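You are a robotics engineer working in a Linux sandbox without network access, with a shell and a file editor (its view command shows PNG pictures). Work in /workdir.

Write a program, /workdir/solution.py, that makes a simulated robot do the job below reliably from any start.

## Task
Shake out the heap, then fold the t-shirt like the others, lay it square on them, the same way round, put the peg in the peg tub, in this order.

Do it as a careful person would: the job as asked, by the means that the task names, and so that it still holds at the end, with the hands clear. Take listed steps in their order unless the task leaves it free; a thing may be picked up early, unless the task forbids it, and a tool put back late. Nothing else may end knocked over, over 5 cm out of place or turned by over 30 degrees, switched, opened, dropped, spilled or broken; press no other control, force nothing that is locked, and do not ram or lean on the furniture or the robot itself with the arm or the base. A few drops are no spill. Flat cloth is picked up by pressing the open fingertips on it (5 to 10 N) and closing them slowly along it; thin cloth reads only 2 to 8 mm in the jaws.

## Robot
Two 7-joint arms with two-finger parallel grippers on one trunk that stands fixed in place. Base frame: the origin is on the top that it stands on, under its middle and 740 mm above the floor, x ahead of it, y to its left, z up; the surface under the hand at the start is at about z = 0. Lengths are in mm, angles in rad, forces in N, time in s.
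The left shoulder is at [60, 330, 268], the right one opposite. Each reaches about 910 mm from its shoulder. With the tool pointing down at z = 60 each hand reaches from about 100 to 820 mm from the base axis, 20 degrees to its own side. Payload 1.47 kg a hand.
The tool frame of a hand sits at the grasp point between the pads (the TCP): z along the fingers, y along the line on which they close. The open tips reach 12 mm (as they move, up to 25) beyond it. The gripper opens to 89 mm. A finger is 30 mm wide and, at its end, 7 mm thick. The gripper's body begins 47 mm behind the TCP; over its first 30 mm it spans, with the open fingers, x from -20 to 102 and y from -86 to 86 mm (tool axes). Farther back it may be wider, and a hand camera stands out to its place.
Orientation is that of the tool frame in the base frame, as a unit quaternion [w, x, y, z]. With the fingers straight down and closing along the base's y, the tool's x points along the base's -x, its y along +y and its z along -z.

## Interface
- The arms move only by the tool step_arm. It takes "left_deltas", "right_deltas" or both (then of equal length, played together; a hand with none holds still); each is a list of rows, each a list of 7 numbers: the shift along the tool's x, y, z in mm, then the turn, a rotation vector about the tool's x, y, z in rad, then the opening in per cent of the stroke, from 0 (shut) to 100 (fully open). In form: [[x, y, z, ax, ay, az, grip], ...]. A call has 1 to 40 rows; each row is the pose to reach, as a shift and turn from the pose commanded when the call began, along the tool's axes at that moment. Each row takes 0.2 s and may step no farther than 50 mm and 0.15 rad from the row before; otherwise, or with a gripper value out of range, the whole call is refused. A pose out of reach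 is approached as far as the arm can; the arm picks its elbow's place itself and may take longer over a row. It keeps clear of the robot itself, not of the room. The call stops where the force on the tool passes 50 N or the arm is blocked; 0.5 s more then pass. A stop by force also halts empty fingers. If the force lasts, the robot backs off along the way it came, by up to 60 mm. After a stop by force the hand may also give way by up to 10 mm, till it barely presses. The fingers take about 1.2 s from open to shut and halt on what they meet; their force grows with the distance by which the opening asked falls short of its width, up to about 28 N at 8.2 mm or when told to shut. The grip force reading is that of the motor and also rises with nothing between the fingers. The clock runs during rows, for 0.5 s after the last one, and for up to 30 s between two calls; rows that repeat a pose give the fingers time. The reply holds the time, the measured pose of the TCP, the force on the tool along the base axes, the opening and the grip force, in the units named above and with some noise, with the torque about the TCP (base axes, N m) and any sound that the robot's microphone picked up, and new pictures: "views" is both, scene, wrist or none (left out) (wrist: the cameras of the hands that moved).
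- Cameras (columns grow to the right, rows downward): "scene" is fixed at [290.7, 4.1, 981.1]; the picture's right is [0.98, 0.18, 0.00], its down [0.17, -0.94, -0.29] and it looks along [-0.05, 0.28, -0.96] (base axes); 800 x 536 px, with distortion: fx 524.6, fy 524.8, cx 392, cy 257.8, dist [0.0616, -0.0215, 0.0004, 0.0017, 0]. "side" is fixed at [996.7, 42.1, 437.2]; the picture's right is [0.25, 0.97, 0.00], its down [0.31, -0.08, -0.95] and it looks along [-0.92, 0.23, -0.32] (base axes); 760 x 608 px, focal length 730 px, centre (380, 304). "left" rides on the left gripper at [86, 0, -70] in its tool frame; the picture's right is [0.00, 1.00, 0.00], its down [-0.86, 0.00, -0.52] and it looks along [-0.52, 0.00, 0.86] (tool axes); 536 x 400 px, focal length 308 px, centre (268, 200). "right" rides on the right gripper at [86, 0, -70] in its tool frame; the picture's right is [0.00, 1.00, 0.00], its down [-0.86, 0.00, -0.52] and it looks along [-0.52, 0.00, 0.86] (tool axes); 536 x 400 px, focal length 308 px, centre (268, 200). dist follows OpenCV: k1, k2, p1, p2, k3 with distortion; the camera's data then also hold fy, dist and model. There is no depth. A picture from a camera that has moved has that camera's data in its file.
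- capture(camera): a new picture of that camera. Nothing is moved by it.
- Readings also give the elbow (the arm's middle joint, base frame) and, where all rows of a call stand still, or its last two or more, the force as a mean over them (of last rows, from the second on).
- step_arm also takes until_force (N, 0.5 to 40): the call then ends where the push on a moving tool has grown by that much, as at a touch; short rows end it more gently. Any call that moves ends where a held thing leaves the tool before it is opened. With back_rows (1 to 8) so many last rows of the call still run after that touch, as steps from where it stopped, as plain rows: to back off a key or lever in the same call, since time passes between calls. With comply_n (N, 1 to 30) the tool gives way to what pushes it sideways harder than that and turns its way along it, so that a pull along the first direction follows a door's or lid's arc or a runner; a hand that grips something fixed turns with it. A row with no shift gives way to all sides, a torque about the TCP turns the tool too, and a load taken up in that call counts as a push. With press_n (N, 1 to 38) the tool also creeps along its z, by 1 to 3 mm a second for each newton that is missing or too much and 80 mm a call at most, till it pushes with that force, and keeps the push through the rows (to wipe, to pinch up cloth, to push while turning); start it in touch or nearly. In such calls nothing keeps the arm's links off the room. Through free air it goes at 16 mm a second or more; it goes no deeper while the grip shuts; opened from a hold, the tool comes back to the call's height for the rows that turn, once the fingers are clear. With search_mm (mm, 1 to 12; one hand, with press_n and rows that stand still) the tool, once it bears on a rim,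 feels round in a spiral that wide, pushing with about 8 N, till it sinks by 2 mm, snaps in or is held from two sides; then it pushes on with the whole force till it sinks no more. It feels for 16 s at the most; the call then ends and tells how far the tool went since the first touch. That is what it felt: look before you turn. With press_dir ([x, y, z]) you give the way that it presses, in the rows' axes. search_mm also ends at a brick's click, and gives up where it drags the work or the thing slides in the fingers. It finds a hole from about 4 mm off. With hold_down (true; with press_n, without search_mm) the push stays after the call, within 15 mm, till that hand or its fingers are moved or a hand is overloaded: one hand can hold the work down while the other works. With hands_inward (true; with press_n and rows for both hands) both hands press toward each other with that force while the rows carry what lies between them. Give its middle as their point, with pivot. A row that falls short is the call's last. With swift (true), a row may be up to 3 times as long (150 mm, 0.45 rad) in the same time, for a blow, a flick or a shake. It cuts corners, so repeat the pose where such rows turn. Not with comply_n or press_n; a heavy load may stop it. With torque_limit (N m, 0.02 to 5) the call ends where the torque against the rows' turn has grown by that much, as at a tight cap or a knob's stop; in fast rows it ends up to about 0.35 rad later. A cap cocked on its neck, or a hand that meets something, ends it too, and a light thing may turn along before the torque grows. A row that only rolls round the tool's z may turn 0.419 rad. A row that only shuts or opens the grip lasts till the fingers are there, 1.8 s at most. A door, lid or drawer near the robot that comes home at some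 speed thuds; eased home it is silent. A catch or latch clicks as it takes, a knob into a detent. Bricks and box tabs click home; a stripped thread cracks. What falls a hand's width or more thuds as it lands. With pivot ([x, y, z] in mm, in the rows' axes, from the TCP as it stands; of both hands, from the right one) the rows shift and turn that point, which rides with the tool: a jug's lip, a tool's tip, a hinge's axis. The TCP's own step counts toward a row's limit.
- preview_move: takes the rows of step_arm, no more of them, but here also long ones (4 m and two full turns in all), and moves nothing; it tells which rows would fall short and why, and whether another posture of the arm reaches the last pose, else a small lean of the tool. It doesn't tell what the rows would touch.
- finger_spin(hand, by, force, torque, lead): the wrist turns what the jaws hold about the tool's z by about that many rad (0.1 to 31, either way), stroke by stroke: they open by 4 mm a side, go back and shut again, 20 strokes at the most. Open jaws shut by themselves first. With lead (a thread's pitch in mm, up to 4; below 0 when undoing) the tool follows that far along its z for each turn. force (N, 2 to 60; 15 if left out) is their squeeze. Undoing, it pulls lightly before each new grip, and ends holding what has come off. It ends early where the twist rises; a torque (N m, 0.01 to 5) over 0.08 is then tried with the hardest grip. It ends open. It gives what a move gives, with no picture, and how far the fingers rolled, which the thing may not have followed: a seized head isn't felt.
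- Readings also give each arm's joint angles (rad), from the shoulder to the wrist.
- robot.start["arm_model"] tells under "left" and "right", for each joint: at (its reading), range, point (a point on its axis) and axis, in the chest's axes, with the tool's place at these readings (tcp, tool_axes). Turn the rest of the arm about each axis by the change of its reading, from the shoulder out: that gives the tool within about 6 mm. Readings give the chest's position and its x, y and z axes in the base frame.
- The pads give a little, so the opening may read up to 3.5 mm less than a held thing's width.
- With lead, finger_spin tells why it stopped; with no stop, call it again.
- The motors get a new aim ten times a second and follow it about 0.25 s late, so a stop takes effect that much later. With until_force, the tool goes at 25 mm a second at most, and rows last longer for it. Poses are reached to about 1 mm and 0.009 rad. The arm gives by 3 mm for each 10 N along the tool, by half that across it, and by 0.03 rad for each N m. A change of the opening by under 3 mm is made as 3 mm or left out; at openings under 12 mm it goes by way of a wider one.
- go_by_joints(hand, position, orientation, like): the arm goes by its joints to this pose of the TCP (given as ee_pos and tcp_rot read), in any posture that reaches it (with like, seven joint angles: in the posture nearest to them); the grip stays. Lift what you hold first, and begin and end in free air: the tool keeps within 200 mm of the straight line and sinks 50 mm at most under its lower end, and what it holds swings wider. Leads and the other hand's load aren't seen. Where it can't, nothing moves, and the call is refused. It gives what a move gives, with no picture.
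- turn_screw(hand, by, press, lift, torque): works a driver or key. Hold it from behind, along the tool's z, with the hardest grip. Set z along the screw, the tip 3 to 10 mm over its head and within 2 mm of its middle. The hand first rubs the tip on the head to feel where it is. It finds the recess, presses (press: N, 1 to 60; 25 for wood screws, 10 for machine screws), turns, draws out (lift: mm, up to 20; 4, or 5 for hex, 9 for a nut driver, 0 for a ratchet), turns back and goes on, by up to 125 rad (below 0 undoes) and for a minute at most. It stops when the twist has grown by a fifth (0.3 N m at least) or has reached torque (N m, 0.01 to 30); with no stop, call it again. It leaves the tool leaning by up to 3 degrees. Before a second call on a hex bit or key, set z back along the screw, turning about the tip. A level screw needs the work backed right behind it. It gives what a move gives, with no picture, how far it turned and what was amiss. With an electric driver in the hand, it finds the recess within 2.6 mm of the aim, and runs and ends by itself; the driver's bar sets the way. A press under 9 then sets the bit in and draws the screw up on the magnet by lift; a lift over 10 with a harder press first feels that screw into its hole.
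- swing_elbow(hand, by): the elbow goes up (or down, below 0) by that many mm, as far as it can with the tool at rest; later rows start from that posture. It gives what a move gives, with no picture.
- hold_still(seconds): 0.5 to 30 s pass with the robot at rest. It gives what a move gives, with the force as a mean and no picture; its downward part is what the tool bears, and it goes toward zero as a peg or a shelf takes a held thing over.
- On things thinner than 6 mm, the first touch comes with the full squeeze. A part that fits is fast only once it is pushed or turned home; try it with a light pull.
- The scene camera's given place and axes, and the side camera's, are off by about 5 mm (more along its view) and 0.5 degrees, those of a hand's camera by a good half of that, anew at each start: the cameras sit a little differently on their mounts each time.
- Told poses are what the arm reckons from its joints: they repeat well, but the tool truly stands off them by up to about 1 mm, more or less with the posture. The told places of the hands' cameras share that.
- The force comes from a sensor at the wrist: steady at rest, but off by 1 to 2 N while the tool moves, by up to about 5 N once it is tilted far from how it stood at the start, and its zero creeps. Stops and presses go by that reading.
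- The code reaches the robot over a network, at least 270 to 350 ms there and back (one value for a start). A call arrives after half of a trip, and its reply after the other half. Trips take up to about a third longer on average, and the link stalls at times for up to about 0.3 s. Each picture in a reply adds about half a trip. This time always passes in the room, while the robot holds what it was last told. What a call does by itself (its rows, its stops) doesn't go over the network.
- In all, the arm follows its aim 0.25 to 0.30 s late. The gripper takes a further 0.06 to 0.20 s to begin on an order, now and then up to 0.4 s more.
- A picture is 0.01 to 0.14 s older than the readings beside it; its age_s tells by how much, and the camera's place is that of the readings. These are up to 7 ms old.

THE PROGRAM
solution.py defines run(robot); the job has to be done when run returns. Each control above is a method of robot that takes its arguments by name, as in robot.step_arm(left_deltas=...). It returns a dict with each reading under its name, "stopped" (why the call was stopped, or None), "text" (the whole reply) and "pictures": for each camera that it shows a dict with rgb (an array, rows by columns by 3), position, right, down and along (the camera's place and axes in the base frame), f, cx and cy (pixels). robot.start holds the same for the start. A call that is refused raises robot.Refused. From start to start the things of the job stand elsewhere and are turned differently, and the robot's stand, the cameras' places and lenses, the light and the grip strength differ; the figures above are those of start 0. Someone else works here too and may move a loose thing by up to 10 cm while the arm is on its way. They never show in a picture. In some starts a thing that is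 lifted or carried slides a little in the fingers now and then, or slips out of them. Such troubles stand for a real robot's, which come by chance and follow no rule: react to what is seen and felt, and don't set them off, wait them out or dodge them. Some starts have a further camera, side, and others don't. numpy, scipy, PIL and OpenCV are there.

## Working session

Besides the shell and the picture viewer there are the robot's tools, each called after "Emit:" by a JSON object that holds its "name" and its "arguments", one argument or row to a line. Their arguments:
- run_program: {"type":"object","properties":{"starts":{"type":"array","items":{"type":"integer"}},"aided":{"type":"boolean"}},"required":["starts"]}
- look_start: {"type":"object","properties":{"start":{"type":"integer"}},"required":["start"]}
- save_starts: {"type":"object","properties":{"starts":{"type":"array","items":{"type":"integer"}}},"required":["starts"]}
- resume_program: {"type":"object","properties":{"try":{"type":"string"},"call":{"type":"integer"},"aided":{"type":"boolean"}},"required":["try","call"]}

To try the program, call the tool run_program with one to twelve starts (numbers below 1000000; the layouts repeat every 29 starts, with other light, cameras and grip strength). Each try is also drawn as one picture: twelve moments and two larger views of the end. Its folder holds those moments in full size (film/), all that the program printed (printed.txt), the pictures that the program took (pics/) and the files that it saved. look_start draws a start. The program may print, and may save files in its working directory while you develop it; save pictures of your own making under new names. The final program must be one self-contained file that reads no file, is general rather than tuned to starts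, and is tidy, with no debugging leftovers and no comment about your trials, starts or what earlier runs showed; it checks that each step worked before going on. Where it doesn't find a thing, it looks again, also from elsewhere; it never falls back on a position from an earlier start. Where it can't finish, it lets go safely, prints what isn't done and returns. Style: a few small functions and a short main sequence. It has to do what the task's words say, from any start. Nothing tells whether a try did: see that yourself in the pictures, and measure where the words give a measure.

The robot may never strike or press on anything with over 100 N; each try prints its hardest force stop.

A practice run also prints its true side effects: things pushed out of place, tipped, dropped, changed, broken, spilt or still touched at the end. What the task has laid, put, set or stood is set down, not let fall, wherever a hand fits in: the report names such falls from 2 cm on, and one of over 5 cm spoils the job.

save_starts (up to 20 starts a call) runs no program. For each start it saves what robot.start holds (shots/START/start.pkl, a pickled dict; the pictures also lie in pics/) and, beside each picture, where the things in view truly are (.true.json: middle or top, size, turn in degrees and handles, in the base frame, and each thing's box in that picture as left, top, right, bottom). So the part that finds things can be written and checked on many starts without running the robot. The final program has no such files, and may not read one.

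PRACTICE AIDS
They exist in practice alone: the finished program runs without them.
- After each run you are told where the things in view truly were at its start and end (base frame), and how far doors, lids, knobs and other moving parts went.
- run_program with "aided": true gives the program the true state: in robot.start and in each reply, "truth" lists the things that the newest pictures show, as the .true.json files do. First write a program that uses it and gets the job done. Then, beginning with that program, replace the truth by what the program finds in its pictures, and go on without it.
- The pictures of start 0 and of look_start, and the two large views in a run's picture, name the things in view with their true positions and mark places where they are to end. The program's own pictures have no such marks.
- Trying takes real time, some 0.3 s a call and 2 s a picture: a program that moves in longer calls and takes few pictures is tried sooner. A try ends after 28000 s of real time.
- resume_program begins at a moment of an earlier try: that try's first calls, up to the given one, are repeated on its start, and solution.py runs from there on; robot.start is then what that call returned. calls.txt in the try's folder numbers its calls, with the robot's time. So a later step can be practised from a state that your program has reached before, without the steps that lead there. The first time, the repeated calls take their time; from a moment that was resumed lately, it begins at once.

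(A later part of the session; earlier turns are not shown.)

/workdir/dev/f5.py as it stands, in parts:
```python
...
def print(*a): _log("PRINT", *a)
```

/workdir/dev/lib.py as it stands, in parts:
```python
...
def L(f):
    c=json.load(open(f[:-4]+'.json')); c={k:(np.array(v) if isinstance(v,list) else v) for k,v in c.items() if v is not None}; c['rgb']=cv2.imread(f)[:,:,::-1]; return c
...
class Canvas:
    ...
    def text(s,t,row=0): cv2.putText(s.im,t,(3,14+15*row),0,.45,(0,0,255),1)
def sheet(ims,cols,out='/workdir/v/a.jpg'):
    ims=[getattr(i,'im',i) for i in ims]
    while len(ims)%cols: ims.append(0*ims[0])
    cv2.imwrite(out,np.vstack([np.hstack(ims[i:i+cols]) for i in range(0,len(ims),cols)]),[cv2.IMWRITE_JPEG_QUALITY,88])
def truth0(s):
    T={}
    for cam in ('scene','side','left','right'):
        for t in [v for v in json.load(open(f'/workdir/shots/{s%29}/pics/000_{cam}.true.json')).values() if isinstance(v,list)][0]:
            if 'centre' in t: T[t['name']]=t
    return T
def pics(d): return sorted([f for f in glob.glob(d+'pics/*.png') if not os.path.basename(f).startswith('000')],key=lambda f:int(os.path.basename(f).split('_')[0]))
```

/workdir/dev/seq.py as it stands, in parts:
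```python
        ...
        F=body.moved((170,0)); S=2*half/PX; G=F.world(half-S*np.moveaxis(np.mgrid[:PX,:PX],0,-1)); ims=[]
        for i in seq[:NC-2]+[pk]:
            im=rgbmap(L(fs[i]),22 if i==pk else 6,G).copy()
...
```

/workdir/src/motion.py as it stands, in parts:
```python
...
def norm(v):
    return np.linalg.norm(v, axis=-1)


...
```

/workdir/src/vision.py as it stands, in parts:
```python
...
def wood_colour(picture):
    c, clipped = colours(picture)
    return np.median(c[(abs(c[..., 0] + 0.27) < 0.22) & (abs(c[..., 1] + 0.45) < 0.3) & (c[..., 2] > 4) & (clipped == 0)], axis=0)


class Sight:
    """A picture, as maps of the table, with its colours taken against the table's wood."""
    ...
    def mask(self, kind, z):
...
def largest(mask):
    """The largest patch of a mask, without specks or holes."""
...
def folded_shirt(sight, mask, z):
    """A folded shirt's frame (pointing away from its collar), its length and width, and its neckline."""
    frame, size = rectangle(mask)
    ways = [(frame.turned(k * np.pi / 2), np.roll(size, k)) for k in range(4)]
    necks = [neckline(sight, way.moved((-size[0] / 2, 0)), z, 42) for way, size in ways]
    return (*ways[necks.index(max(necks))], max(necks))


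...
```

View /workdir/v/s1.jpg

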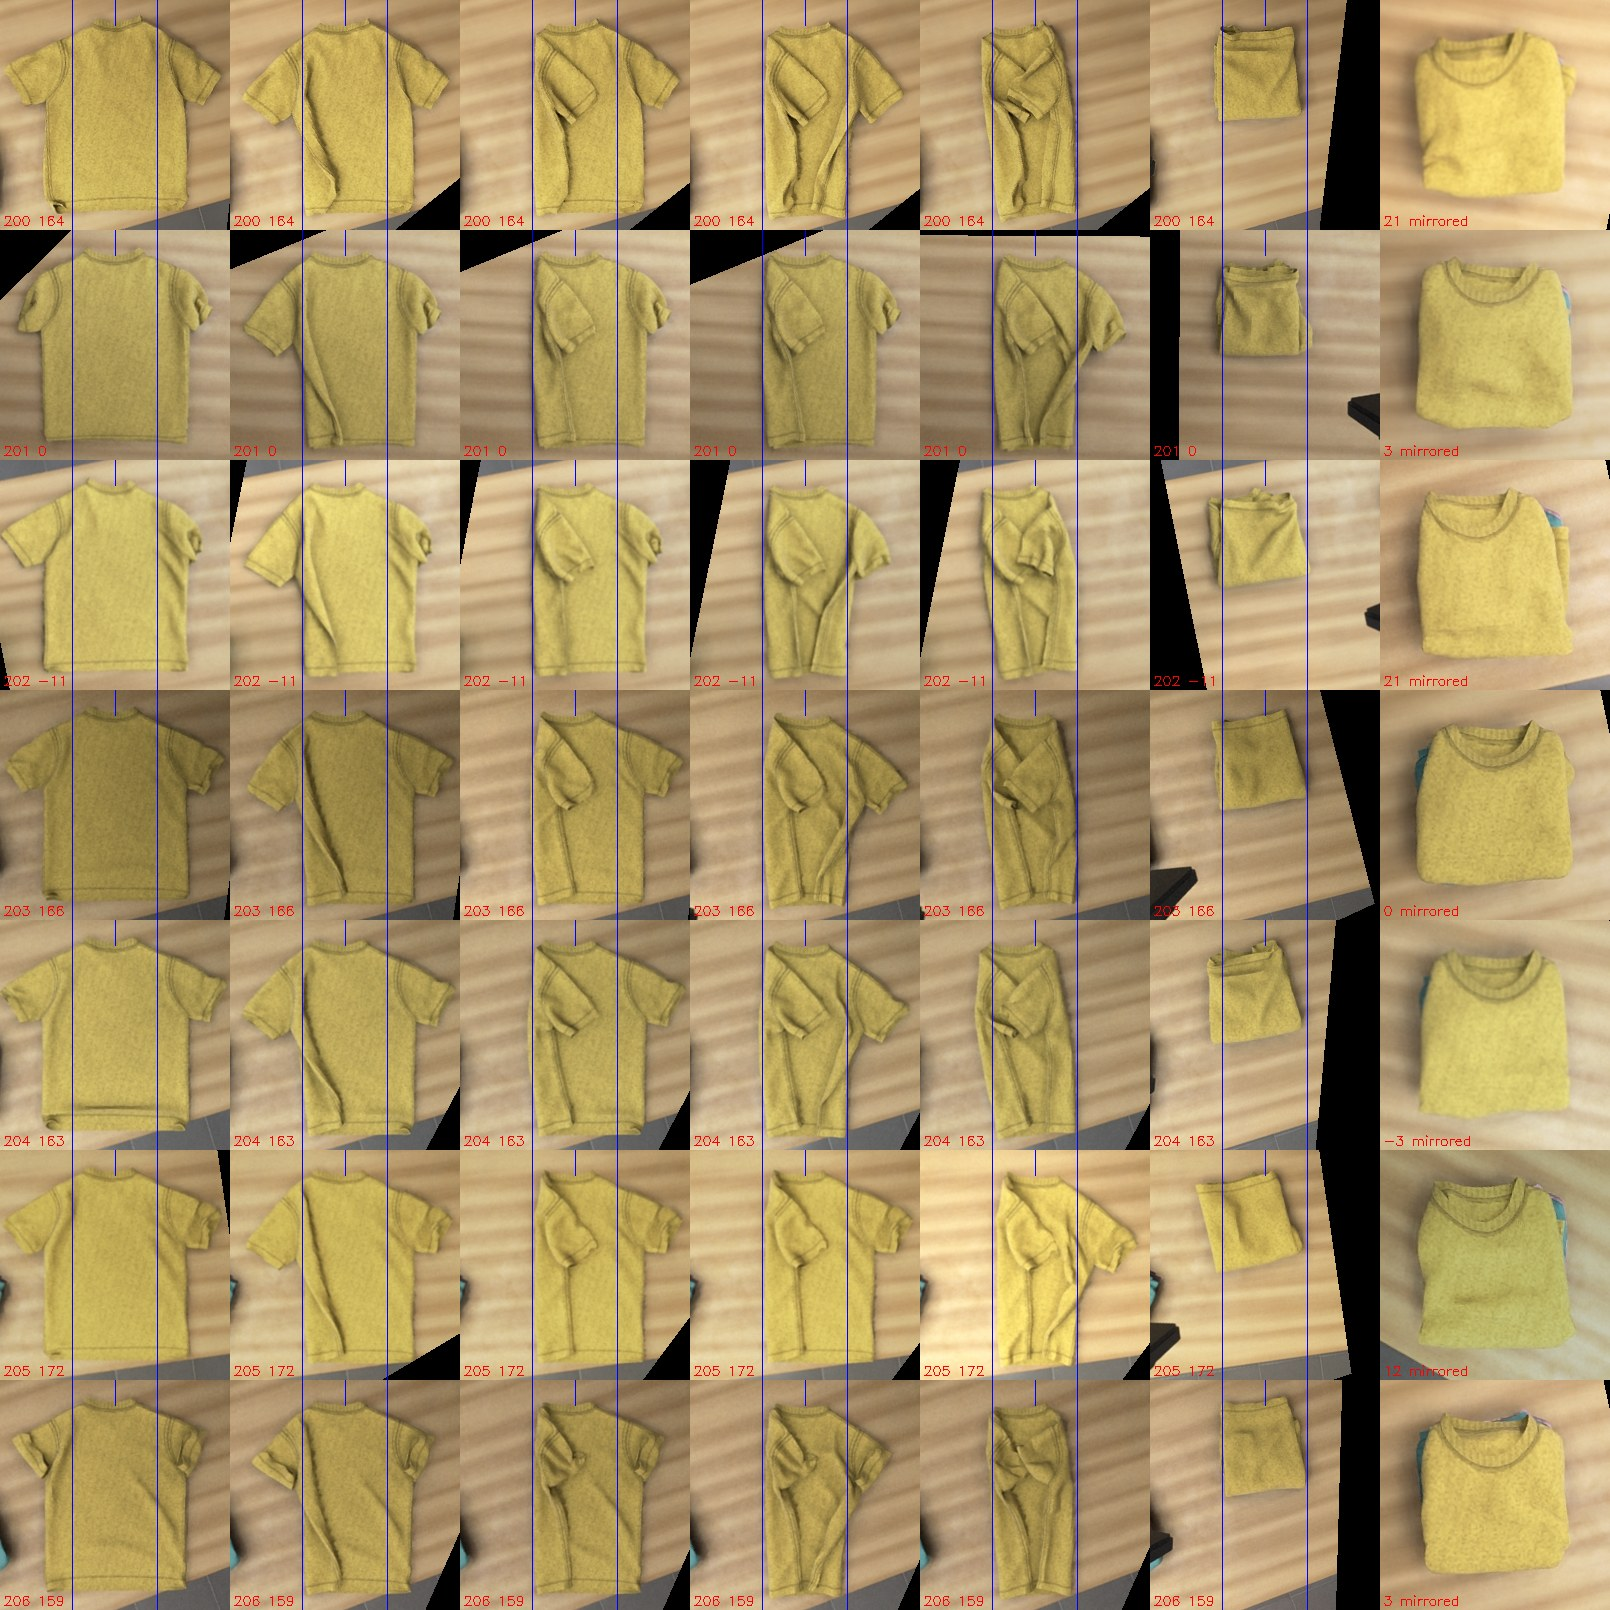

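View /workdir/v/s2.jpg

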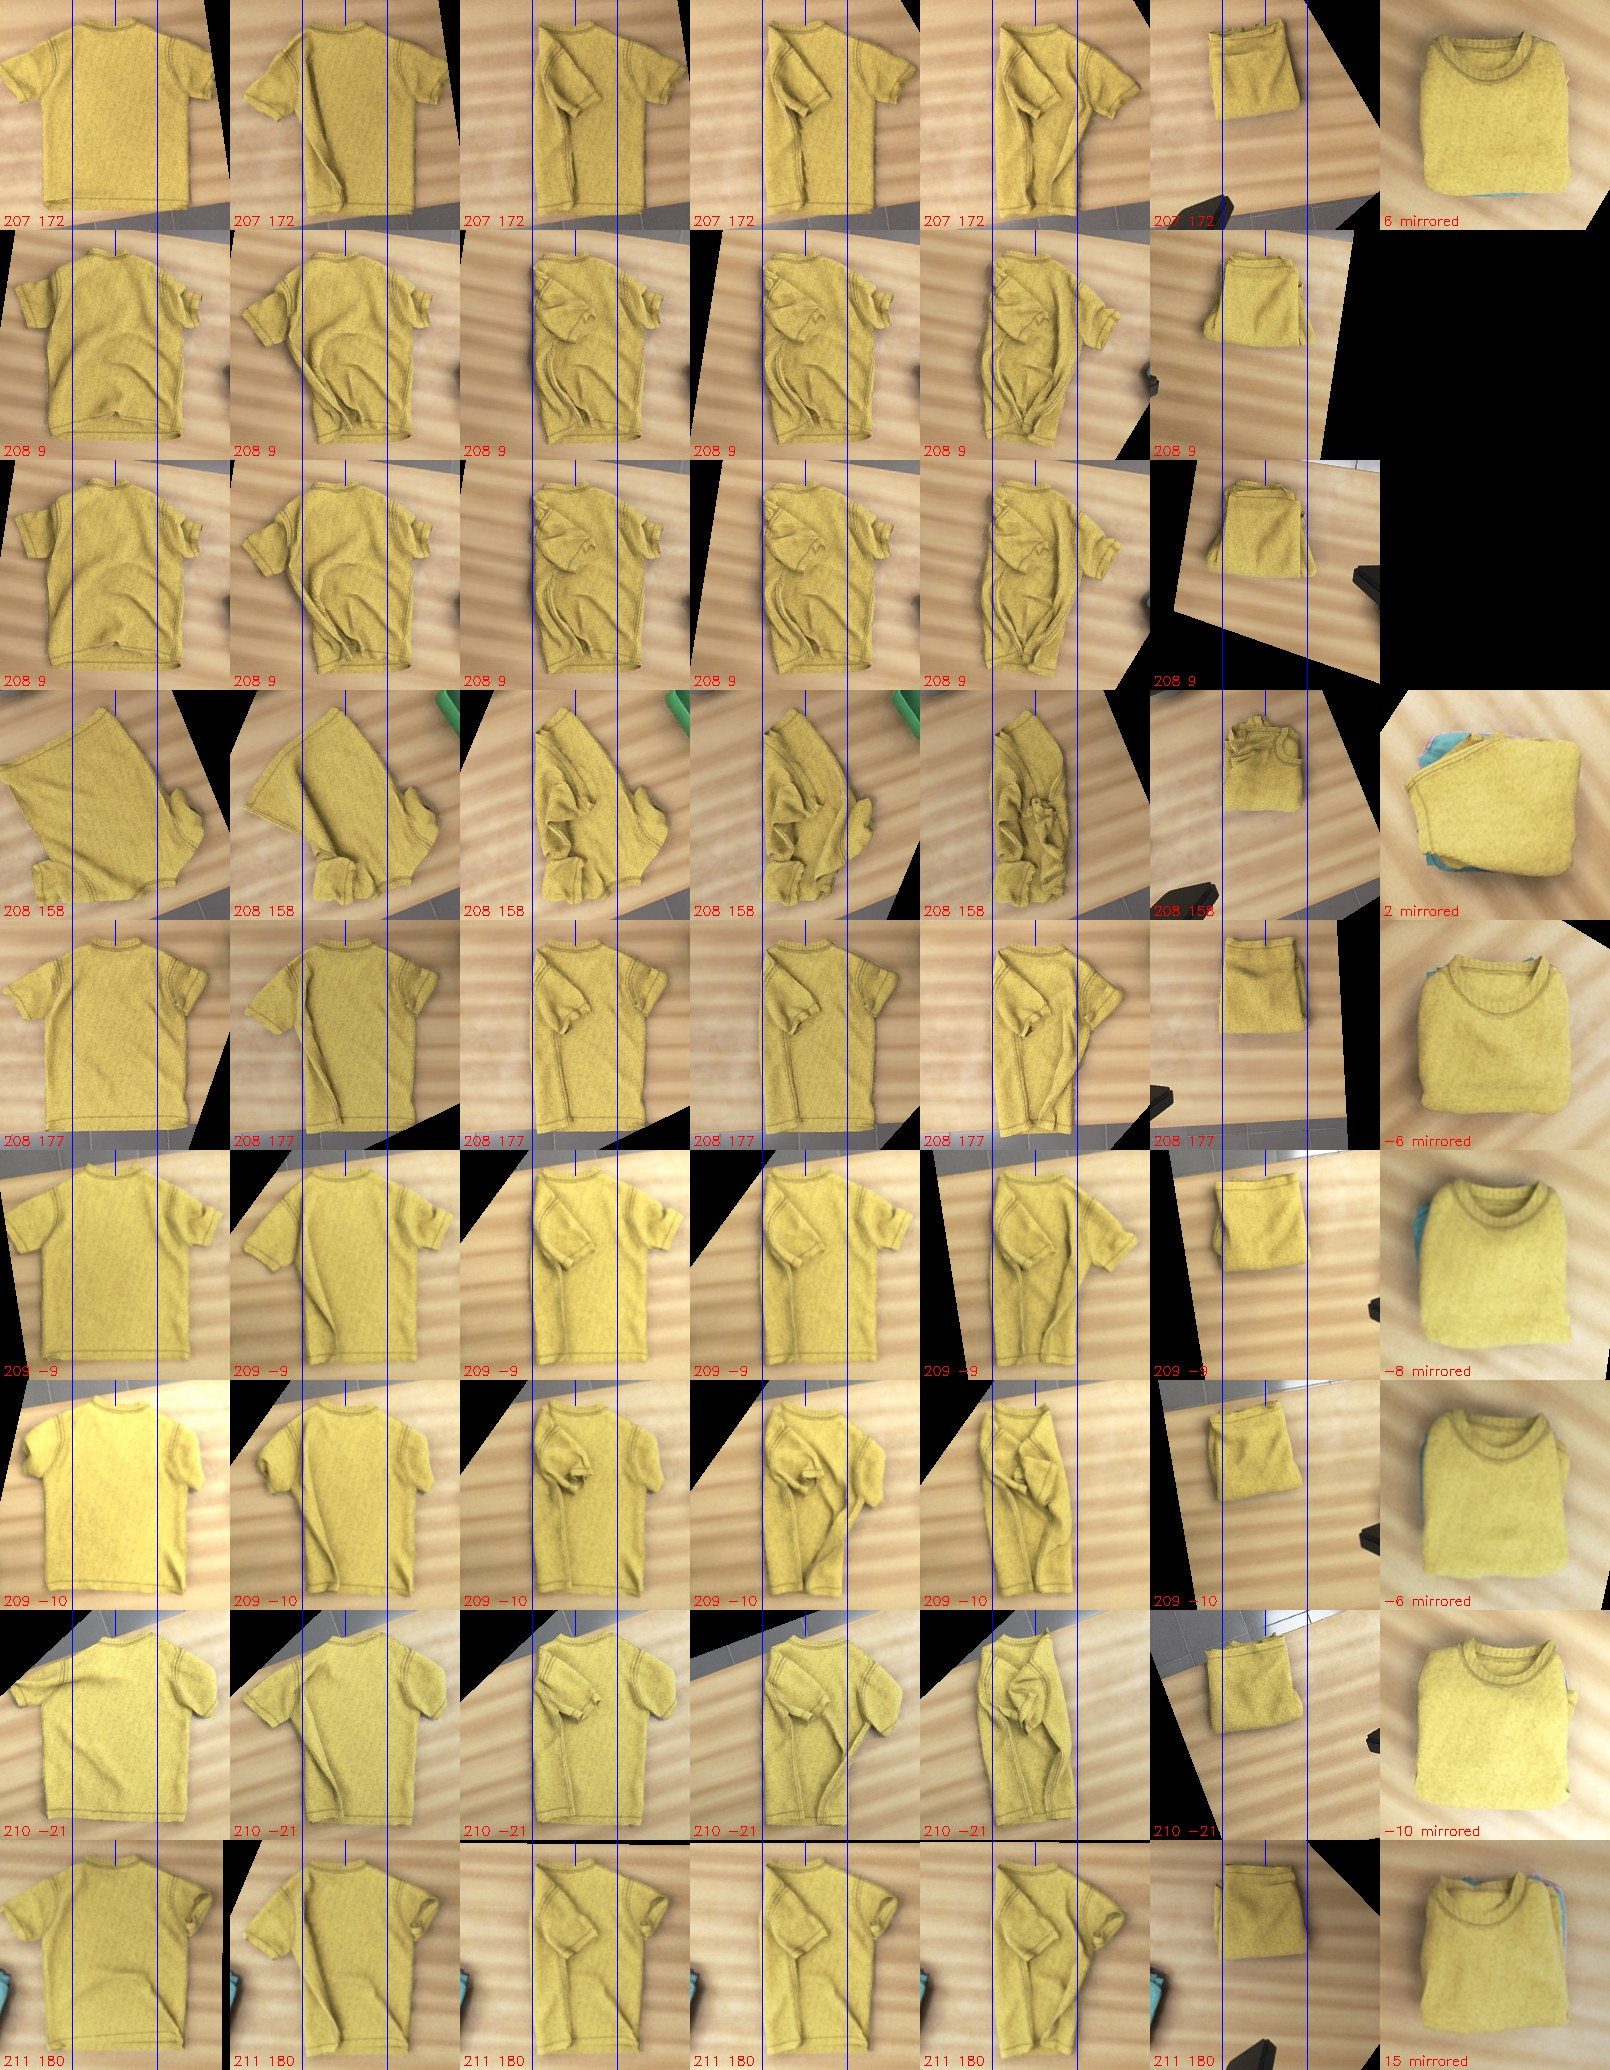

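Emit:
{"name": "run_program", "arguments": {
  "starts": [212,213,214,215,216,217,218,219,220,221,222,223]
}}

```text
start 212: the program ran to its end; ended at 441 s after 184 calls; force stops 0; side effects: none; picture: runs/054_start212/film.png
truly, at the start (base frame, mm): yellow t-shirt middle [342.0, 98.0, 32.0], its own corners (two of the hem, then the upper outer ends) [[287.0, 62.0, 2.0], [326.0, 77.0, 2.0], [421.0, 48.0, 4.0], [306.0, 190.0, 1.0]], the middle of its top edge [422.0, 143.0, 9.0], 25% lying open; peg middle [414.0, 471.0, 8.0], turned -10.0 degrees; peg tub top [286.0, 451.0, 4.0], turned 101.0 degrees; peg tub middle [286.0, 451.0, 25.0], turned 101.0 degrees; folded teal t-shirt middle [406.0, -173.0, 30.0], turned 59.0 degrees; folded pink t-shirt middle [399.0, -172.0, 10.0], turned 57.0 degrees
truly, at the end (base frame, mm): yellow t-shirt middle [420.0, -183.0, 54.0], its own corners (two of the hem, then the upper outer ends) [[334.0, -187.0, 59.0], [381.0, -120.0, 49.0], [434.0, -203.0, 49.0], [440.0, -164.0, 45.0]], the middle of its top edge [334.0, -139.0, 44.0], 30% lying open; peg middle [288.0, 448.0, 12.0], turned 9.0 degrees; peg tub top [286.0, 451.0, 4.0], turned 101.0 degrees; peg tub middle [286.0, 451.0, 25.0], turned 101.0 degrees; folded teal t-shirt middle [407.0, -174.0, 30.0], turned 60.0 degrees; folded pink t-shirt middle [398.0, -173.0, 10.0], turned 57.0 degrees

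start 213: the program ran to its end; ended at 582 s after 239 calls; force stops 0; side effects: none; picture: runs/054_start213/film.png
truly, at the start (base frame, mm): yellow t-shirt middle [278.0, 72.0, 32.0], its own corners (two of the hem, then the upper outer ends) [[333.0, 108.0, 2.0], [294.0, 93.0, 2.0], [199.0, 121.0, 4.0], [314.0, -20.0, 1.0]], the middle of its top edge [198.0, 27.0, 9.0], 25% lying open; peg middle [427.0, 417.0, 8.0], turned -151.0 degrees; peg tub top [211.0, 363.0, 4.0], turned 101.0 degrees; peg tub middle [211.0, 363.0, 25.0], turned 101.0 degrees
truly, at the end (base frame, mm): yellow t-shirt middle [272.0, -294.0, 54.0], its own corners (two of the hem, then the upper outer ends) [[225.0, -330.0, 57.0], [204.0, -276.0, 47.0], [263.0, -320.0, 60.0], [248.0, -288.0, 45.0]], the middle of its top edge [180.0, -297.0, 36.0], 30% lying open; peg middle [216.0, 364.0, 12.0], turned -170.0 degrees; peg tub top [220.0, 365.0, 4.0], turned 101.0 degrees; folded teal t-shirt middle [273.0, -294.0, 30.0], turned 97.0 degrees; folded pink t-shirt middle [263.0, -302.0, 10.0], turned 94.0 degrees; peg tub middle [220.0, 365.0, 25.0], turned 101.0 degrees
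Trying again: the peg is no longer where it was

start 214: the program ran to its end; ended at 1014 s after 396 calls; force stops 0; side effects: none; picture: runs/054_start214/film.png
truly, at the start (base frame, mm): yellow t-shirt middle [108.0, 152.0, 32.0], its own corners (two of the hem, then the upper outer ends) [[163.0, 188.0, 2.0], [124.0, 173.0, 2.0], [29.0, 201.0, 4.0], [144.0, 60.0, 1.0]], the middle of its top edge [28.0, 107.0, 9.0], 25% lying open; peg middle [25.0, -212.0, 8.0], turned 134.0 degrees; peg tub top [180.0, -141.0, 4.0], turned -61.0 degrees; peg tub middle [180.0, -141.0, 25.0], turned -61.0 degrees; washing basket middle [449.0, -409.0, 38.0], turned -174.0 degrees
truly, at the end (base frame, mm): yellow t-shirt middle [76.0, 509.0, 54.0], its own corners (two of the hem, then the upper outer ends) [[142.0, 539.0, 45.0], [133.0, 471.0, 50.0], [67.0, 506.0, 49.0], [35.0, 478.0, 46.0]], the middle of its top edge [185.0, 521.0, 35.0], 28% lying open; peg middle [185.0, -144.0, 12.0], turned 116.0 degrees; peg tub top [180.0, -141.0, 4.0], turned -61.0 degrees; washing basket middle [449.0, -409.0, 38.0], turned -174.0 degrees; peg tub middle [180.0, -141.0, 25.0], turned -61.0 degrees
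truly, parts that move: mailer front wall turns from 90 (shut) to 0 (open) degrees: 0 at the start, 0 to 0 on the way, 0 at the end; mailer right front ear turns from 90 (shut) to 0 (open) degrees: -0 at the start, -0 to -0 on the way, -0 at the end; mailer left front ear turns from 90 (shut) to 0 (open) degrees: -0 at the start, -0 to -0 on the way, -0 at the end
Starting over: the shirt on the pile is not neat

start 215: the program ran to its end; ended at 411 s after 168 calls; force stops 0; side effects: none; picture: runs/054_start215/film.png
truly, at the start (base frame, mm): yellow t-shirt middle [428.0, 22.0, 32.0], its own corners (two of the hem, then the upper outer ends) [[483.0, 58.0, 2.0], [444.0, 43.0, 2.0], [349.0, 71.0, 4.0], [464.0, -70.0, 1.0]], the middle of its top edge [348.0, -23.0, 9.0], 25% lying open; peg middle [557.0, 339.0, 8.0], turned -150.0 degrees; peg tub top [431.0, 300.0, 4.0], turned 75.0 degrees; peg tub middle [431.0, 300.0, 25.0], turned 75.0 degrees; folded teal t-shirt middle [489.0, -303.0, 30.0], turned 113.0 degrees; washing basket middle [197.0, 538.0, 38.0], turned -11.0 degrees; folded pink t-shirt middle [484.0, -315.0, 10.0], turned 110.0 degrees
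truly, at the end (base frame, mm): yellow t-shirt middle [506.0, -296.0, 55.0], its own corners (two of the hem, then the upper outer ends) [[466.0, -404.0, 52.0], [446.0, -305.0, 52.0], [533.0, -291.0, 52.0], [533.0, -325.0, 54.0]], the middle of its top edge [409.0, -323.0, 42.0], 30% lying open; peg middle [432.0, 297.0, 12.0], turned -105.0 degrees; peg tub top [431.0, 300.0, 4.0], turned 75.0 degrees; folded teal t-shirt middle [490.0, -303.0, 30.0], turned 113.0 degrees; peg tub middle [431.0, 300.0, 25.0], turned 75.0 degrees; folded pink t-shirt middle [484.0, -315.0, 10.0], turned 110.0 degrees; washing basket middle [197.0, 538.0, 38.0], turned -11.0 degrees
truly, parts that move: mailer right front ear turns from 90 (shut) to 0 (open) degrees: -0 at the start, -0 to -0 on the way, -0 at the end; mailer front wall turns from 90 (shut) to 0 (open) degrees: 0 at the start, 0 to 0 on the way, 0 at the end; mailer left front ear turns from 90 (shut) to 0 (open) degrees: -0 at the start, -0 to -0 on the way, -0 at the end

start 216: the program ran to its end; ended at 419 s after 175 calls; force stops 0; side effects: none; picture: runs/054_start216/film.png
truly, at the start (base frame, mm): yellow t-shirt middle [378.0, 72.0, 32.0], its own corners (two of the hem, then the upper outer ends) [[433.0, 108.0, 2.0], [394.0, 93.0, 2.0], [299.0, 121.0, 4.0], [414.0, -20.0, 1.0]], the middle of its top edge [298.0, 27.0, 9.0], 25% lying open; peg middle [437.0, 373.0, 8.0], turned 50.0 degrees; peg tub top [307.0, 354.0, 4.0], turned 96.0 degrees; peg tub middle [307.0, 354.0, 25.0], turned 96.0 degrees; folded teal t-shirt middle [429.0, -232.0, 30.0], turned 120.0 degrees; folded pink t-shirt middle [425.0, -241.0, 10.0], turned 118.0 degrees
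truly, at the end (base frame, mm): yellow t-shirt middle [446.0, -224.0, 57.0], its own corners (two of the hem, then the upper outer ends) [[403.0, -292.0, 47.0], [378.0, -242.0, 54.0], [472.0, -184.0, 55.0], [467.0, -186.0, 52.0]], the middle of its top edge [364.0, -263.0, 42.0], 24% lying open; peg middle [306.0, 354.0, 12.0], turned 5.0 degrees; peg tub top [307.0, 354.0, 4.0], turned 96.0 degrees; peg tub middle [307.0, 354.0, 25.0], turned 96.0 degrees; folded teal t-shirt middle [430.0, -232.0, 30.0], turned 120.0 degrees; folded pink t-shirt middle [425.0, -241.0, 10.0], turned 117.0 degrees

start 217: the program ran to its end; ended at 432 s after 184 calls; force stops 0; side effects: none; picture: runs/054_start217/film.png
truly, at the start (base frame, mm): yellow t-shirt middle [342.0, 98.0, 32.0], its own corners (two of the hem, then the upper outer ends) [[287.0, 62.0, 2.0], [326.0, 77.0, 2.0], [421.0, 49.0, 4.0], [306.0, 190.0, 1.0]], the middle of its top edge [422.0, 143.0, 9.0], 25% lying open; peg middle [412.0, 419.0, 8.0], turned -132.0 degrees; peg tub top [260.0, 503.0, 4.0], turned 74.0 degrees; peg tub middle [260.0, 503.0, 25.0], turned 74.0 degrees; folded teal t-shirt middle [325.0, -233.0, 30.0], turned 62.0 degrees
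truly, at the end (base frame, mm): yellow t-shirt middle [337.0, -246.0, 55.0], its own corners (two of the hem, then the upper outer ends) [[262.0, -224.0, 51.0], [291.0, -188.0, 50.0], [340.0, -278.0, 52.0], [341.0, -223.0, 49.0]], the middle of its top edge [254.0, -199.0, 43.0], 27% lying open; peg middle [264.0, 508.0, 12.0], turned -104.0 degrees; peg tub top [260.0, 503.0, 4.0], turned 74.0 degrees; folded teal t-shirt middle [325.0, -234.0, 30.0], turned 62.0 degrees; folded pink t-shirt middle [317.0, -232.0, 10.0], turned 59.0 degrees; peg tub middle [260.0, 503.0, 25.0], turned 74.0 degrees

start 218: the program ran to its end; ended at 423 s after 170 calls; force stops 0; side effects: none; picture: runs/054_start218/film.png
truly, at the start (base frame, mm): yellow t-shirt middle [378.0, 172.0, 32.0], its own corners (two of the hem, then the upper outer ends) [[433.0, 208.0, 2.0], [394.0, 193.0, 2.0], [299.0, 221.0, 4.0], [414.0, 80.0, 1.0]], the middle of its top edge [298.0, 127.0, 9.0], 25% lying open; peg middle [521.0, 507.0, 8.0], turned 63.0 degrees; peg tub top [395.0, 536.0, 4.0], turned 175.0 degrees; peg tub middle [395.0, 536.0, 25.0], turned 175.0 degrees; folded teal t-shirt middle [388.0, -134.0, 30.0], turned 66.0 degrees; folded pink t-shirt middle [380.0, -131.0, 10.0], turned 63.0 degrees; washing basket middle [132.0, 583.0, 38.0], turned 21.0 degrees
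truly, at the end (base frame, mm): yellow t-shirt middle [401.0, -134.0, 55.0], its own corners (two of the hem, then the upper outer ends) [[323.0, -166.0, 57.0], [343.0, -78.0, 53.0], [424.0, -157.0, 56.0], [412.0, -164.0, 51.0]], the middle of its top edge [324.0, -86.0, 42.0], 27% lying open; peg middle [395.0, 533.0, 12.0], turned 87.0 degrees; peg tub top [395.0, 536.0, 4.0], turned 175.0 degrees; peg tub middle [395.0, 536.0, 25.0], turned 175.0 degrees; folded teal t-shirt middle [388.0, -135.0, 30.0], turned 66.0 degrees; folded pink t-shirt middle [380.0, -131.0, 10.0], turned 64.0 degrees

start 219: the program ran to its end; ended at 489 s after 196 calls; force stops 0; side effects: none; picture: runs/054_start219/film.png
truly, at the start (base frame, mm): yellow t-shirt middle [158.0, 152.0, 32.0], its own corners (two of the hem, then the upper outer ends) [[213.0, 188.0, 2.0], [173.0, 173.0, 2.0], [79.0, 202.0, 4.0], [194.0, 60.0, 1.0]], the middle of its top edge [78.0, 107.0, 9.0], 25% lying open; peg middle [53.0, -221.0, 8.0], turned -154.0 degrees; peg tub top [222.0, -170.0, 4.0], turned -50.0 degrees; washing basket middle [491.0, -327.0, 38.0], turned -177.0 degrees; peg tub middle [222.0, -170.0, 25.0], turned -50.0 degrees
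truly, at the end (base frame, mm): yellow t-shirt middle [125.0, 532.0, 53.0], its own corners (two of the hem, then the upper outer ends) [[213.0, 556.0, 49.0], [206.0, 495.0, 51.0], [76.0, 514.0, 50.0], [85.0, 536.0, 45.0]], the middle of its top edge [213.0, 506.0, 60.0], 26% lying open; peg middle [223.0, -173.0, 12.0], turned -142.0 degrees; peg tub top [222.0, -170.0, 4.0], turned -50.0 degrees; washing basket middle [491.0, -327.0, 38.0], turned -177.0 degrees; peg tub middle [222.0, -170.0, 25.0], turned -50.0 degrees; folded teal t-shirt middle [137.0, 531.0, 30.0], turned -98.0 degrees; folded pink t-shirt middle [146.0, 526.0, 10.0], turned -101.0 degrees

start 220: the program ran to its end; ended at 688 s after 294 calls; force stops 0; side effects: none; picture: runs/054_start220/film.png
truly, at the start (base frame, mm): yellow t-shirt middle [278.0, 72.0, 32.0], its own corners (two of the hem, then the upper outer ends) [[333.0, 108.0, 2.0], [294.0, 93.0, 2.0], [199.0, 121.0, 4.0], [314.0, -20.0, 1.0]], the middle of its top edge [198.0, 27.0, 9.0], 25% lying open; peg middle [407.0, 406.0, 8.0], turned 19.0 degrees; peg tub top [290.0, 446.0, 4.0], turned -171.0 degrees; peg tub middle [290.0, 446.0, 25.0], turned -171.0 degrees; folded teal t-shirt middle [316.0, -228.0, 30.0], turned 115.0 degrees; folded pink t-shirt middle [310.0, -240.0, 10.0], turned 112.0 degrees
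truly, at the end (base frame, mm): yellow t-shirt middle [331.0, -226.0, 56.0], its own corners (two of the hem, then the upper outer ends) [[276.0, -262.0, 52.0], [260.0, -197.0, 54.0], [353.0, -238.0, 57.0], [320.0, -195.0, 57.0]], the middle of its top edge [244.0, -273.0, 42.0], 28% lying open; peg middle [287.0, 443.0, 12.0], turned 10.0 degrees; peg tub top [290.0, 446.0, 4.0], turned -171.0 degrees; peg tub middle [290.0, 446.0, 25.0], turned -171.0 degrees; folded teal t-shirt middle [316.0, -228.0, 30.0], turned 114.0 degrees; folded pink t-shirt middle [310.0, -240.0, 10.0], turned 112.0 degrees

start 221: the program ran to its end; ended at 435 s after 184 calls; force stops 0; side effects: none; picture: runs/054_start221/film.png
truly, at the start (base frame, mm): yellow t-shirt middle [392.0, 48.0, 32.0], its own corners (two of the hem, then the upper outer ends) [[337.0, 12.0, 2.0], [376.0, 27.0, 2.0], [471.0, -2.0, 4.0], [356.0, 140.0, 1.0]], the middle of its top edge [472.0, 93.0, 9.0], 25% lying open; peg middle [432.0, 394.0, 8.0], turned 59.0 degrees; peg tub top [295.0, 359.0, 4.0], turned 76.0 degrees; peg tub middle [295.0, 359.0, 25.0], turned 76.0 degrees; washing basket middle [56.0, 564.0, 38.0], turned 3.0 degrees
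truly, at the end (base frame, mm): yellow t-shirt middle [363.0, -270.0, 55.0], its own corners (two of the hem, then the upper outer ends) [[331.0, -328.0, 53.0], [283.0, -288.0, 48.0], [388.0, -278.0, 55.0], [337.0, -242.0, 57.0]], the middle of its top edge [279.0, -319.0, 40.0], 27% lying open; peg middle [296.0, 359.0, 12.0], turned 75.0 degrees; peg tub top [295.0, 359.0, 4.0], turned 76.0 degrees; folded teal t-shirt middle [360.0, -281.0, 30.0], turned 126.0 degrees; peg tub middle [295.0, 359.0, 25.0], turned 76.0 degrees; folded pink t-shirt middle [357.0, -287.0, 10.0], turned 124.0 degrees

start 222: the program ran to its end; ended at 427 s after 181 calls; force stops 0; side effects: none; picture: runs/054_start222/film.png
truly, at the start (base frame, mm): yellow t-shirt middle [342.0, -2.0, 32.0], its own corners (two of the hem, then the upper outer ends) [[287.0, -38.0, 2.0], [326.0, -23.0, 2.0], [421.0, -52.0, 4.0], [306.0, 90.0, 1.0]], the middle of its top edge [422.0, 43.0, 9.0], 25% lying open; peg middle [429.0, 351.0, 8.0], turned -38.0 degrees; peg tub top [240.0, 353.0, 4.0], turned 94.0 degrees; peg tub middle [240.0, 353.0, 25.0], turned 94.0 degrees; folded teal t-shirt middle [409.0, -289.0, 30.0], turned 108.0 degrees; washing basket middle [77.0, 576.0, 38.0], turned 1.0 degrees
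truly, at the end (base frame, mm): yellow t-shirt middle [423.0, -287.0, 56.0], its own corners (two of the hem, then the upper outer ends) [[360.0, -339.0, 50.0], [356.0, -295.0, 49.0], [443.0, -301.0, 59.0], [414.0, -261.0, 57.0]], the middle of its top edge [334.0, -322.0, 42.0], 27% lying open; peg middle [243.0, 350.0, 12.0], turned 2.0 degrees; peg tub top [241.0, 353.0, 4.0], turned 94.0 degrees; folded teal t-shirt middle [409.0, -288.0, 30.0], turned 107.0 degrees; folded pink t-shirt middle [401.0, -300.0, 10.0], turned 104.0 degrees; peg tub middle [241.0, 353.0, 25.0], turned 94.0 degrees

start 223: the program ran to its end; ended at 1005 s after 420 calls; force stops 0; side effects: none; picture: runs/054_start223/film.png
truly, at the start (base frame, mm): yellow t-shirt middle [378.0, 72.0, 32.0], its own corners (two of the hem, then the upper outer ends) [[433.0, 108.0, 2.0], [394.0, 93.0, 2.0], [299.0, 121.0, 4.0], [414.0, -20.0, 1.0]], the middle of its top edge [298.0, 27.0, 9.0], 25% lying open; peg middle [447.0, 396.0, 8.0], turned -128.0 degrees; peg tub top [328.0, 408.0, 4.0], turned 96.0 degrees; peg tub middle [328.0, 408.0, 25.0], turned 96.0 degrees; folded teal t-shirt middle [395.0, -274.0, 30.0], turned 103.0 degrees; folded pink t-shirt middle [386.0, -286.0, 10.0], turned 100.0 degrees; washing basket middle [74.0, 544.0, 38.0], turned -18.0 degrees
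truly, at the end (base frame, mm): yellow t-shirt middle [417.0, -270.0, 56.0], its own corners (two of the hem, then the upper outer ends) [[362.0, -314.0, 48.0], [342.0, -264.0, 45.0], [444.0, -279.0, 57.0], [386.0, -286.0, 69.0]], the middle of its top edge [326.0, -288.0, 44.0], 26% lying open; peg middle [328.0, 410.0, 12.0], turned -82.0 degrees; peg tub top [328.0, 408.0, 4.0], turned 96.0 degrees; folded teal t-shirt middle [395.0, -274.0, 30.0], turned 103.0 degrees; peg tub middle [328.0, 408.0, 25.0], turned 96.0 degrees; folded pink t-shirt middle [387.0, -286.0, 10.0], turned 100.0 degrees
Starting over: the shirt on the pile is not neat
```

```bash
cd /workdir; grep -h -i teal -r runs/054_start214/pics/*.json runs/054_start214/printed.txt 2>/dev/null | head -3; python3 dev/meas.py 054 212:407,-174,60 213:273,-294,97 214:96,513,274 215:490,-303,113 216:430,-232,120 217:325,-234,62 218:388,-135,66 219:137,531,262 220:316,-228,114 221:360,-281,126 222:409,-288,107 223:395,-274,103; cat runs/054_start*/printed.txt
```

```text
212 200_right.png u -87..90 v -90..87 size/edge/out [16.  9.  4.] rect [170. 172.] turn 2 collar 1.00 -7
213 245_right.png u -104..76 v -84..87 size/edge/out [10. 16.  3.] rect [175. 169.] turn -0 collar 0.97 5
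214 425_left.png u -98..98 v -90..84 size/edge/out [21. 10.  6.] rect [192. 170.] turn -1 collar 1.00 -8
215 181_right.png u -88..96 v -90..84 size/edge/out [12.  9.  4.] rect [179. 170.] turn 0 collar 0.98 11
216 189_right.png u -82..92 v -91..75 size/edge/out [ 5. 11. 12.] rect [169. 158.] turn -0 collar 0.97 5
217 199_right.png u -92..86 v -87..74 size/edge/out [2. 7. 2.] rect [171. 160.] turn 2 collar 1.00 -7
218 184_right.png u -89..85 v -75..88 size/edge/out [2. 7. 4.] rect [168. 159.] turn 0 collar 1.00 18
219 213_left.png u -89..85 v -87..76 size/edge/out [2. 6. 7.] rect [168. 160.] turn 2 collar 0.91 18
220 318_right.png u -97..92 v -86..82 size/edge/out [13.  9.  5.] rect [178. 165.] turn 2 collar 1.00 -13
221 199_right.png u -96..85 v -78..86 size/edge/out [5. 8. 5.] rect [174. 157.] turn -2 collar 0.98 13
222 195_right.png u -92..89 v -85..77 size/edge/out [6. 5. 6.] rect [174. 156.] turn 5 collar 0.98 -14
223 451_right.png u -74..103 v -77..73 size/edge/out [11. 15.  3.] rect [172. 146.] turn 1 collar 1.00 -1
Trying again: the peg is no longer where it was
Starting over: the shirt on the pile is not neat
Starting over: the shirt on the pile is not neat
```

View /workdir/v/a.jpg

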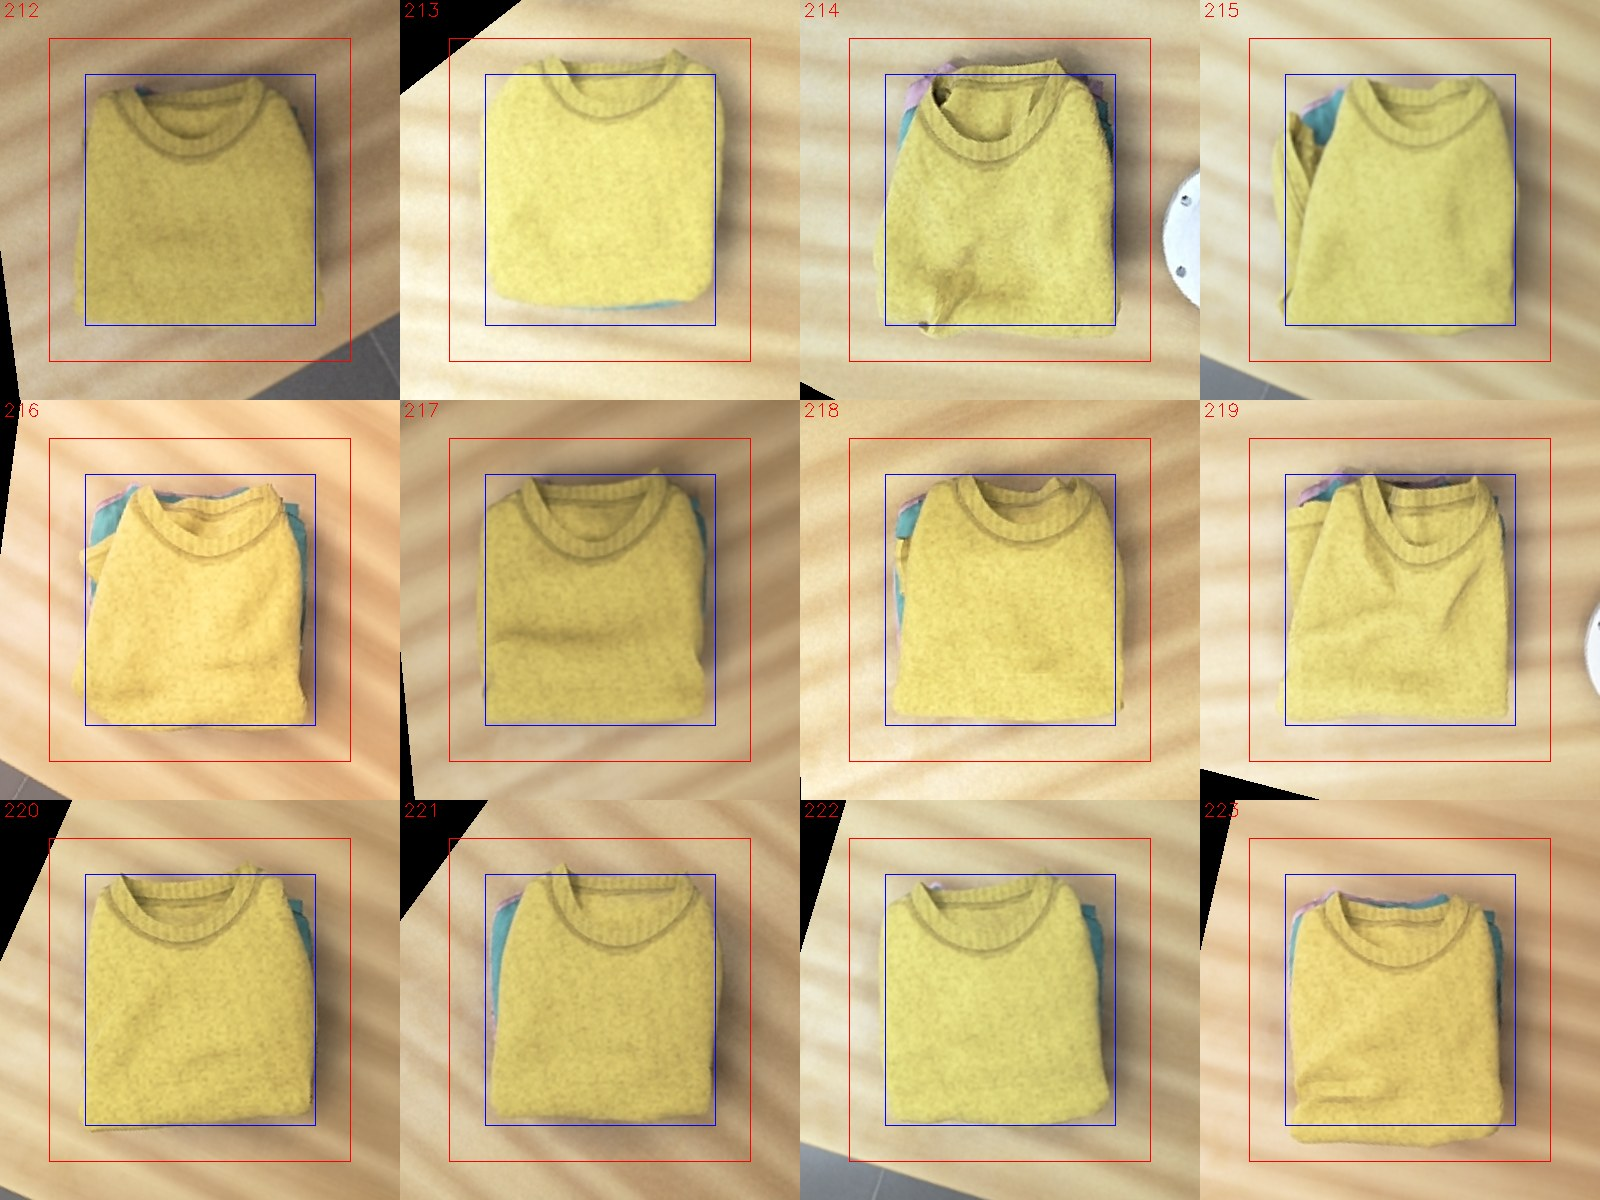

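```bash
cd /workdir && python3 - <<'EOF'
exec(open('dev/lib.py').read())
for s in (11,16):
    print(s,{k:(v['centre'],v.get('size'),v.get('turn') or v.get('yaw') or v.get('turn_deg')) for k,v in truth0(s).items() if 'fold' in k})
import glob
# pile as seen before stacking, in the far-pile starts
ims=[]
for s,c in ((214,(96,513)),(219,(137,531))):
    d=f'runs/054_start{s}/'; fs=[f for f in pics(d) if 'left' in f]
    wood=wood_colour(L(fs[0]))
    for f in fs:
        p=L(f)
        if norm(p['position'][:2]-c)<200 and (abs(p['position'][2]-360)<15 or abs(p['position'][2]-430)<15):
            sg=Sight(p,wood); 
            if abs(p['position'][2]-360)<15:
                fr,size,n=folded_shirt(sg,largest(sg.mask('pile',38)),40); print(s,f,fr.origin.round(),np.degrees(fr.angle).round(),size.round(),n)
            cv=Canvas(p,c,150,.75,45); cv.text(f'{s} '+os.path.basename(f)); ims.append(cv)
sheet(ims,4,'v/far.jpg')
EOF
```

```text
11 {}
16 {}
214 runs/054_start214/pics/201_left.png [ 96. 512.] 185.0 [163. 153.] (np.float32(0.9947853), np.float64(-6.0))
214 runs/054_start214/pics/391_left.png [ 93. 512.] 184.0 [162. 153.] (np.float32(0.9843989), np.float64(-4.5))
219 runs/054_start219/pics/175_left.png [140. 532.] 172.0 [161. 150.] (np.float32(0.9842978), np.float64(-4.5))
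```

```bash
cd /workdir && sed -i 's/for i in seq\[:NC-2\]+\[pk\]:/for i in [seq[0]]+seq[1:][-4:]+[pk]:/' dev/seq.py && python3 dev/seq.py 054 215 216 218 219 221 223 && cp v/a.jpg v/s1.jpg && echo ok
```

```text
ok
```

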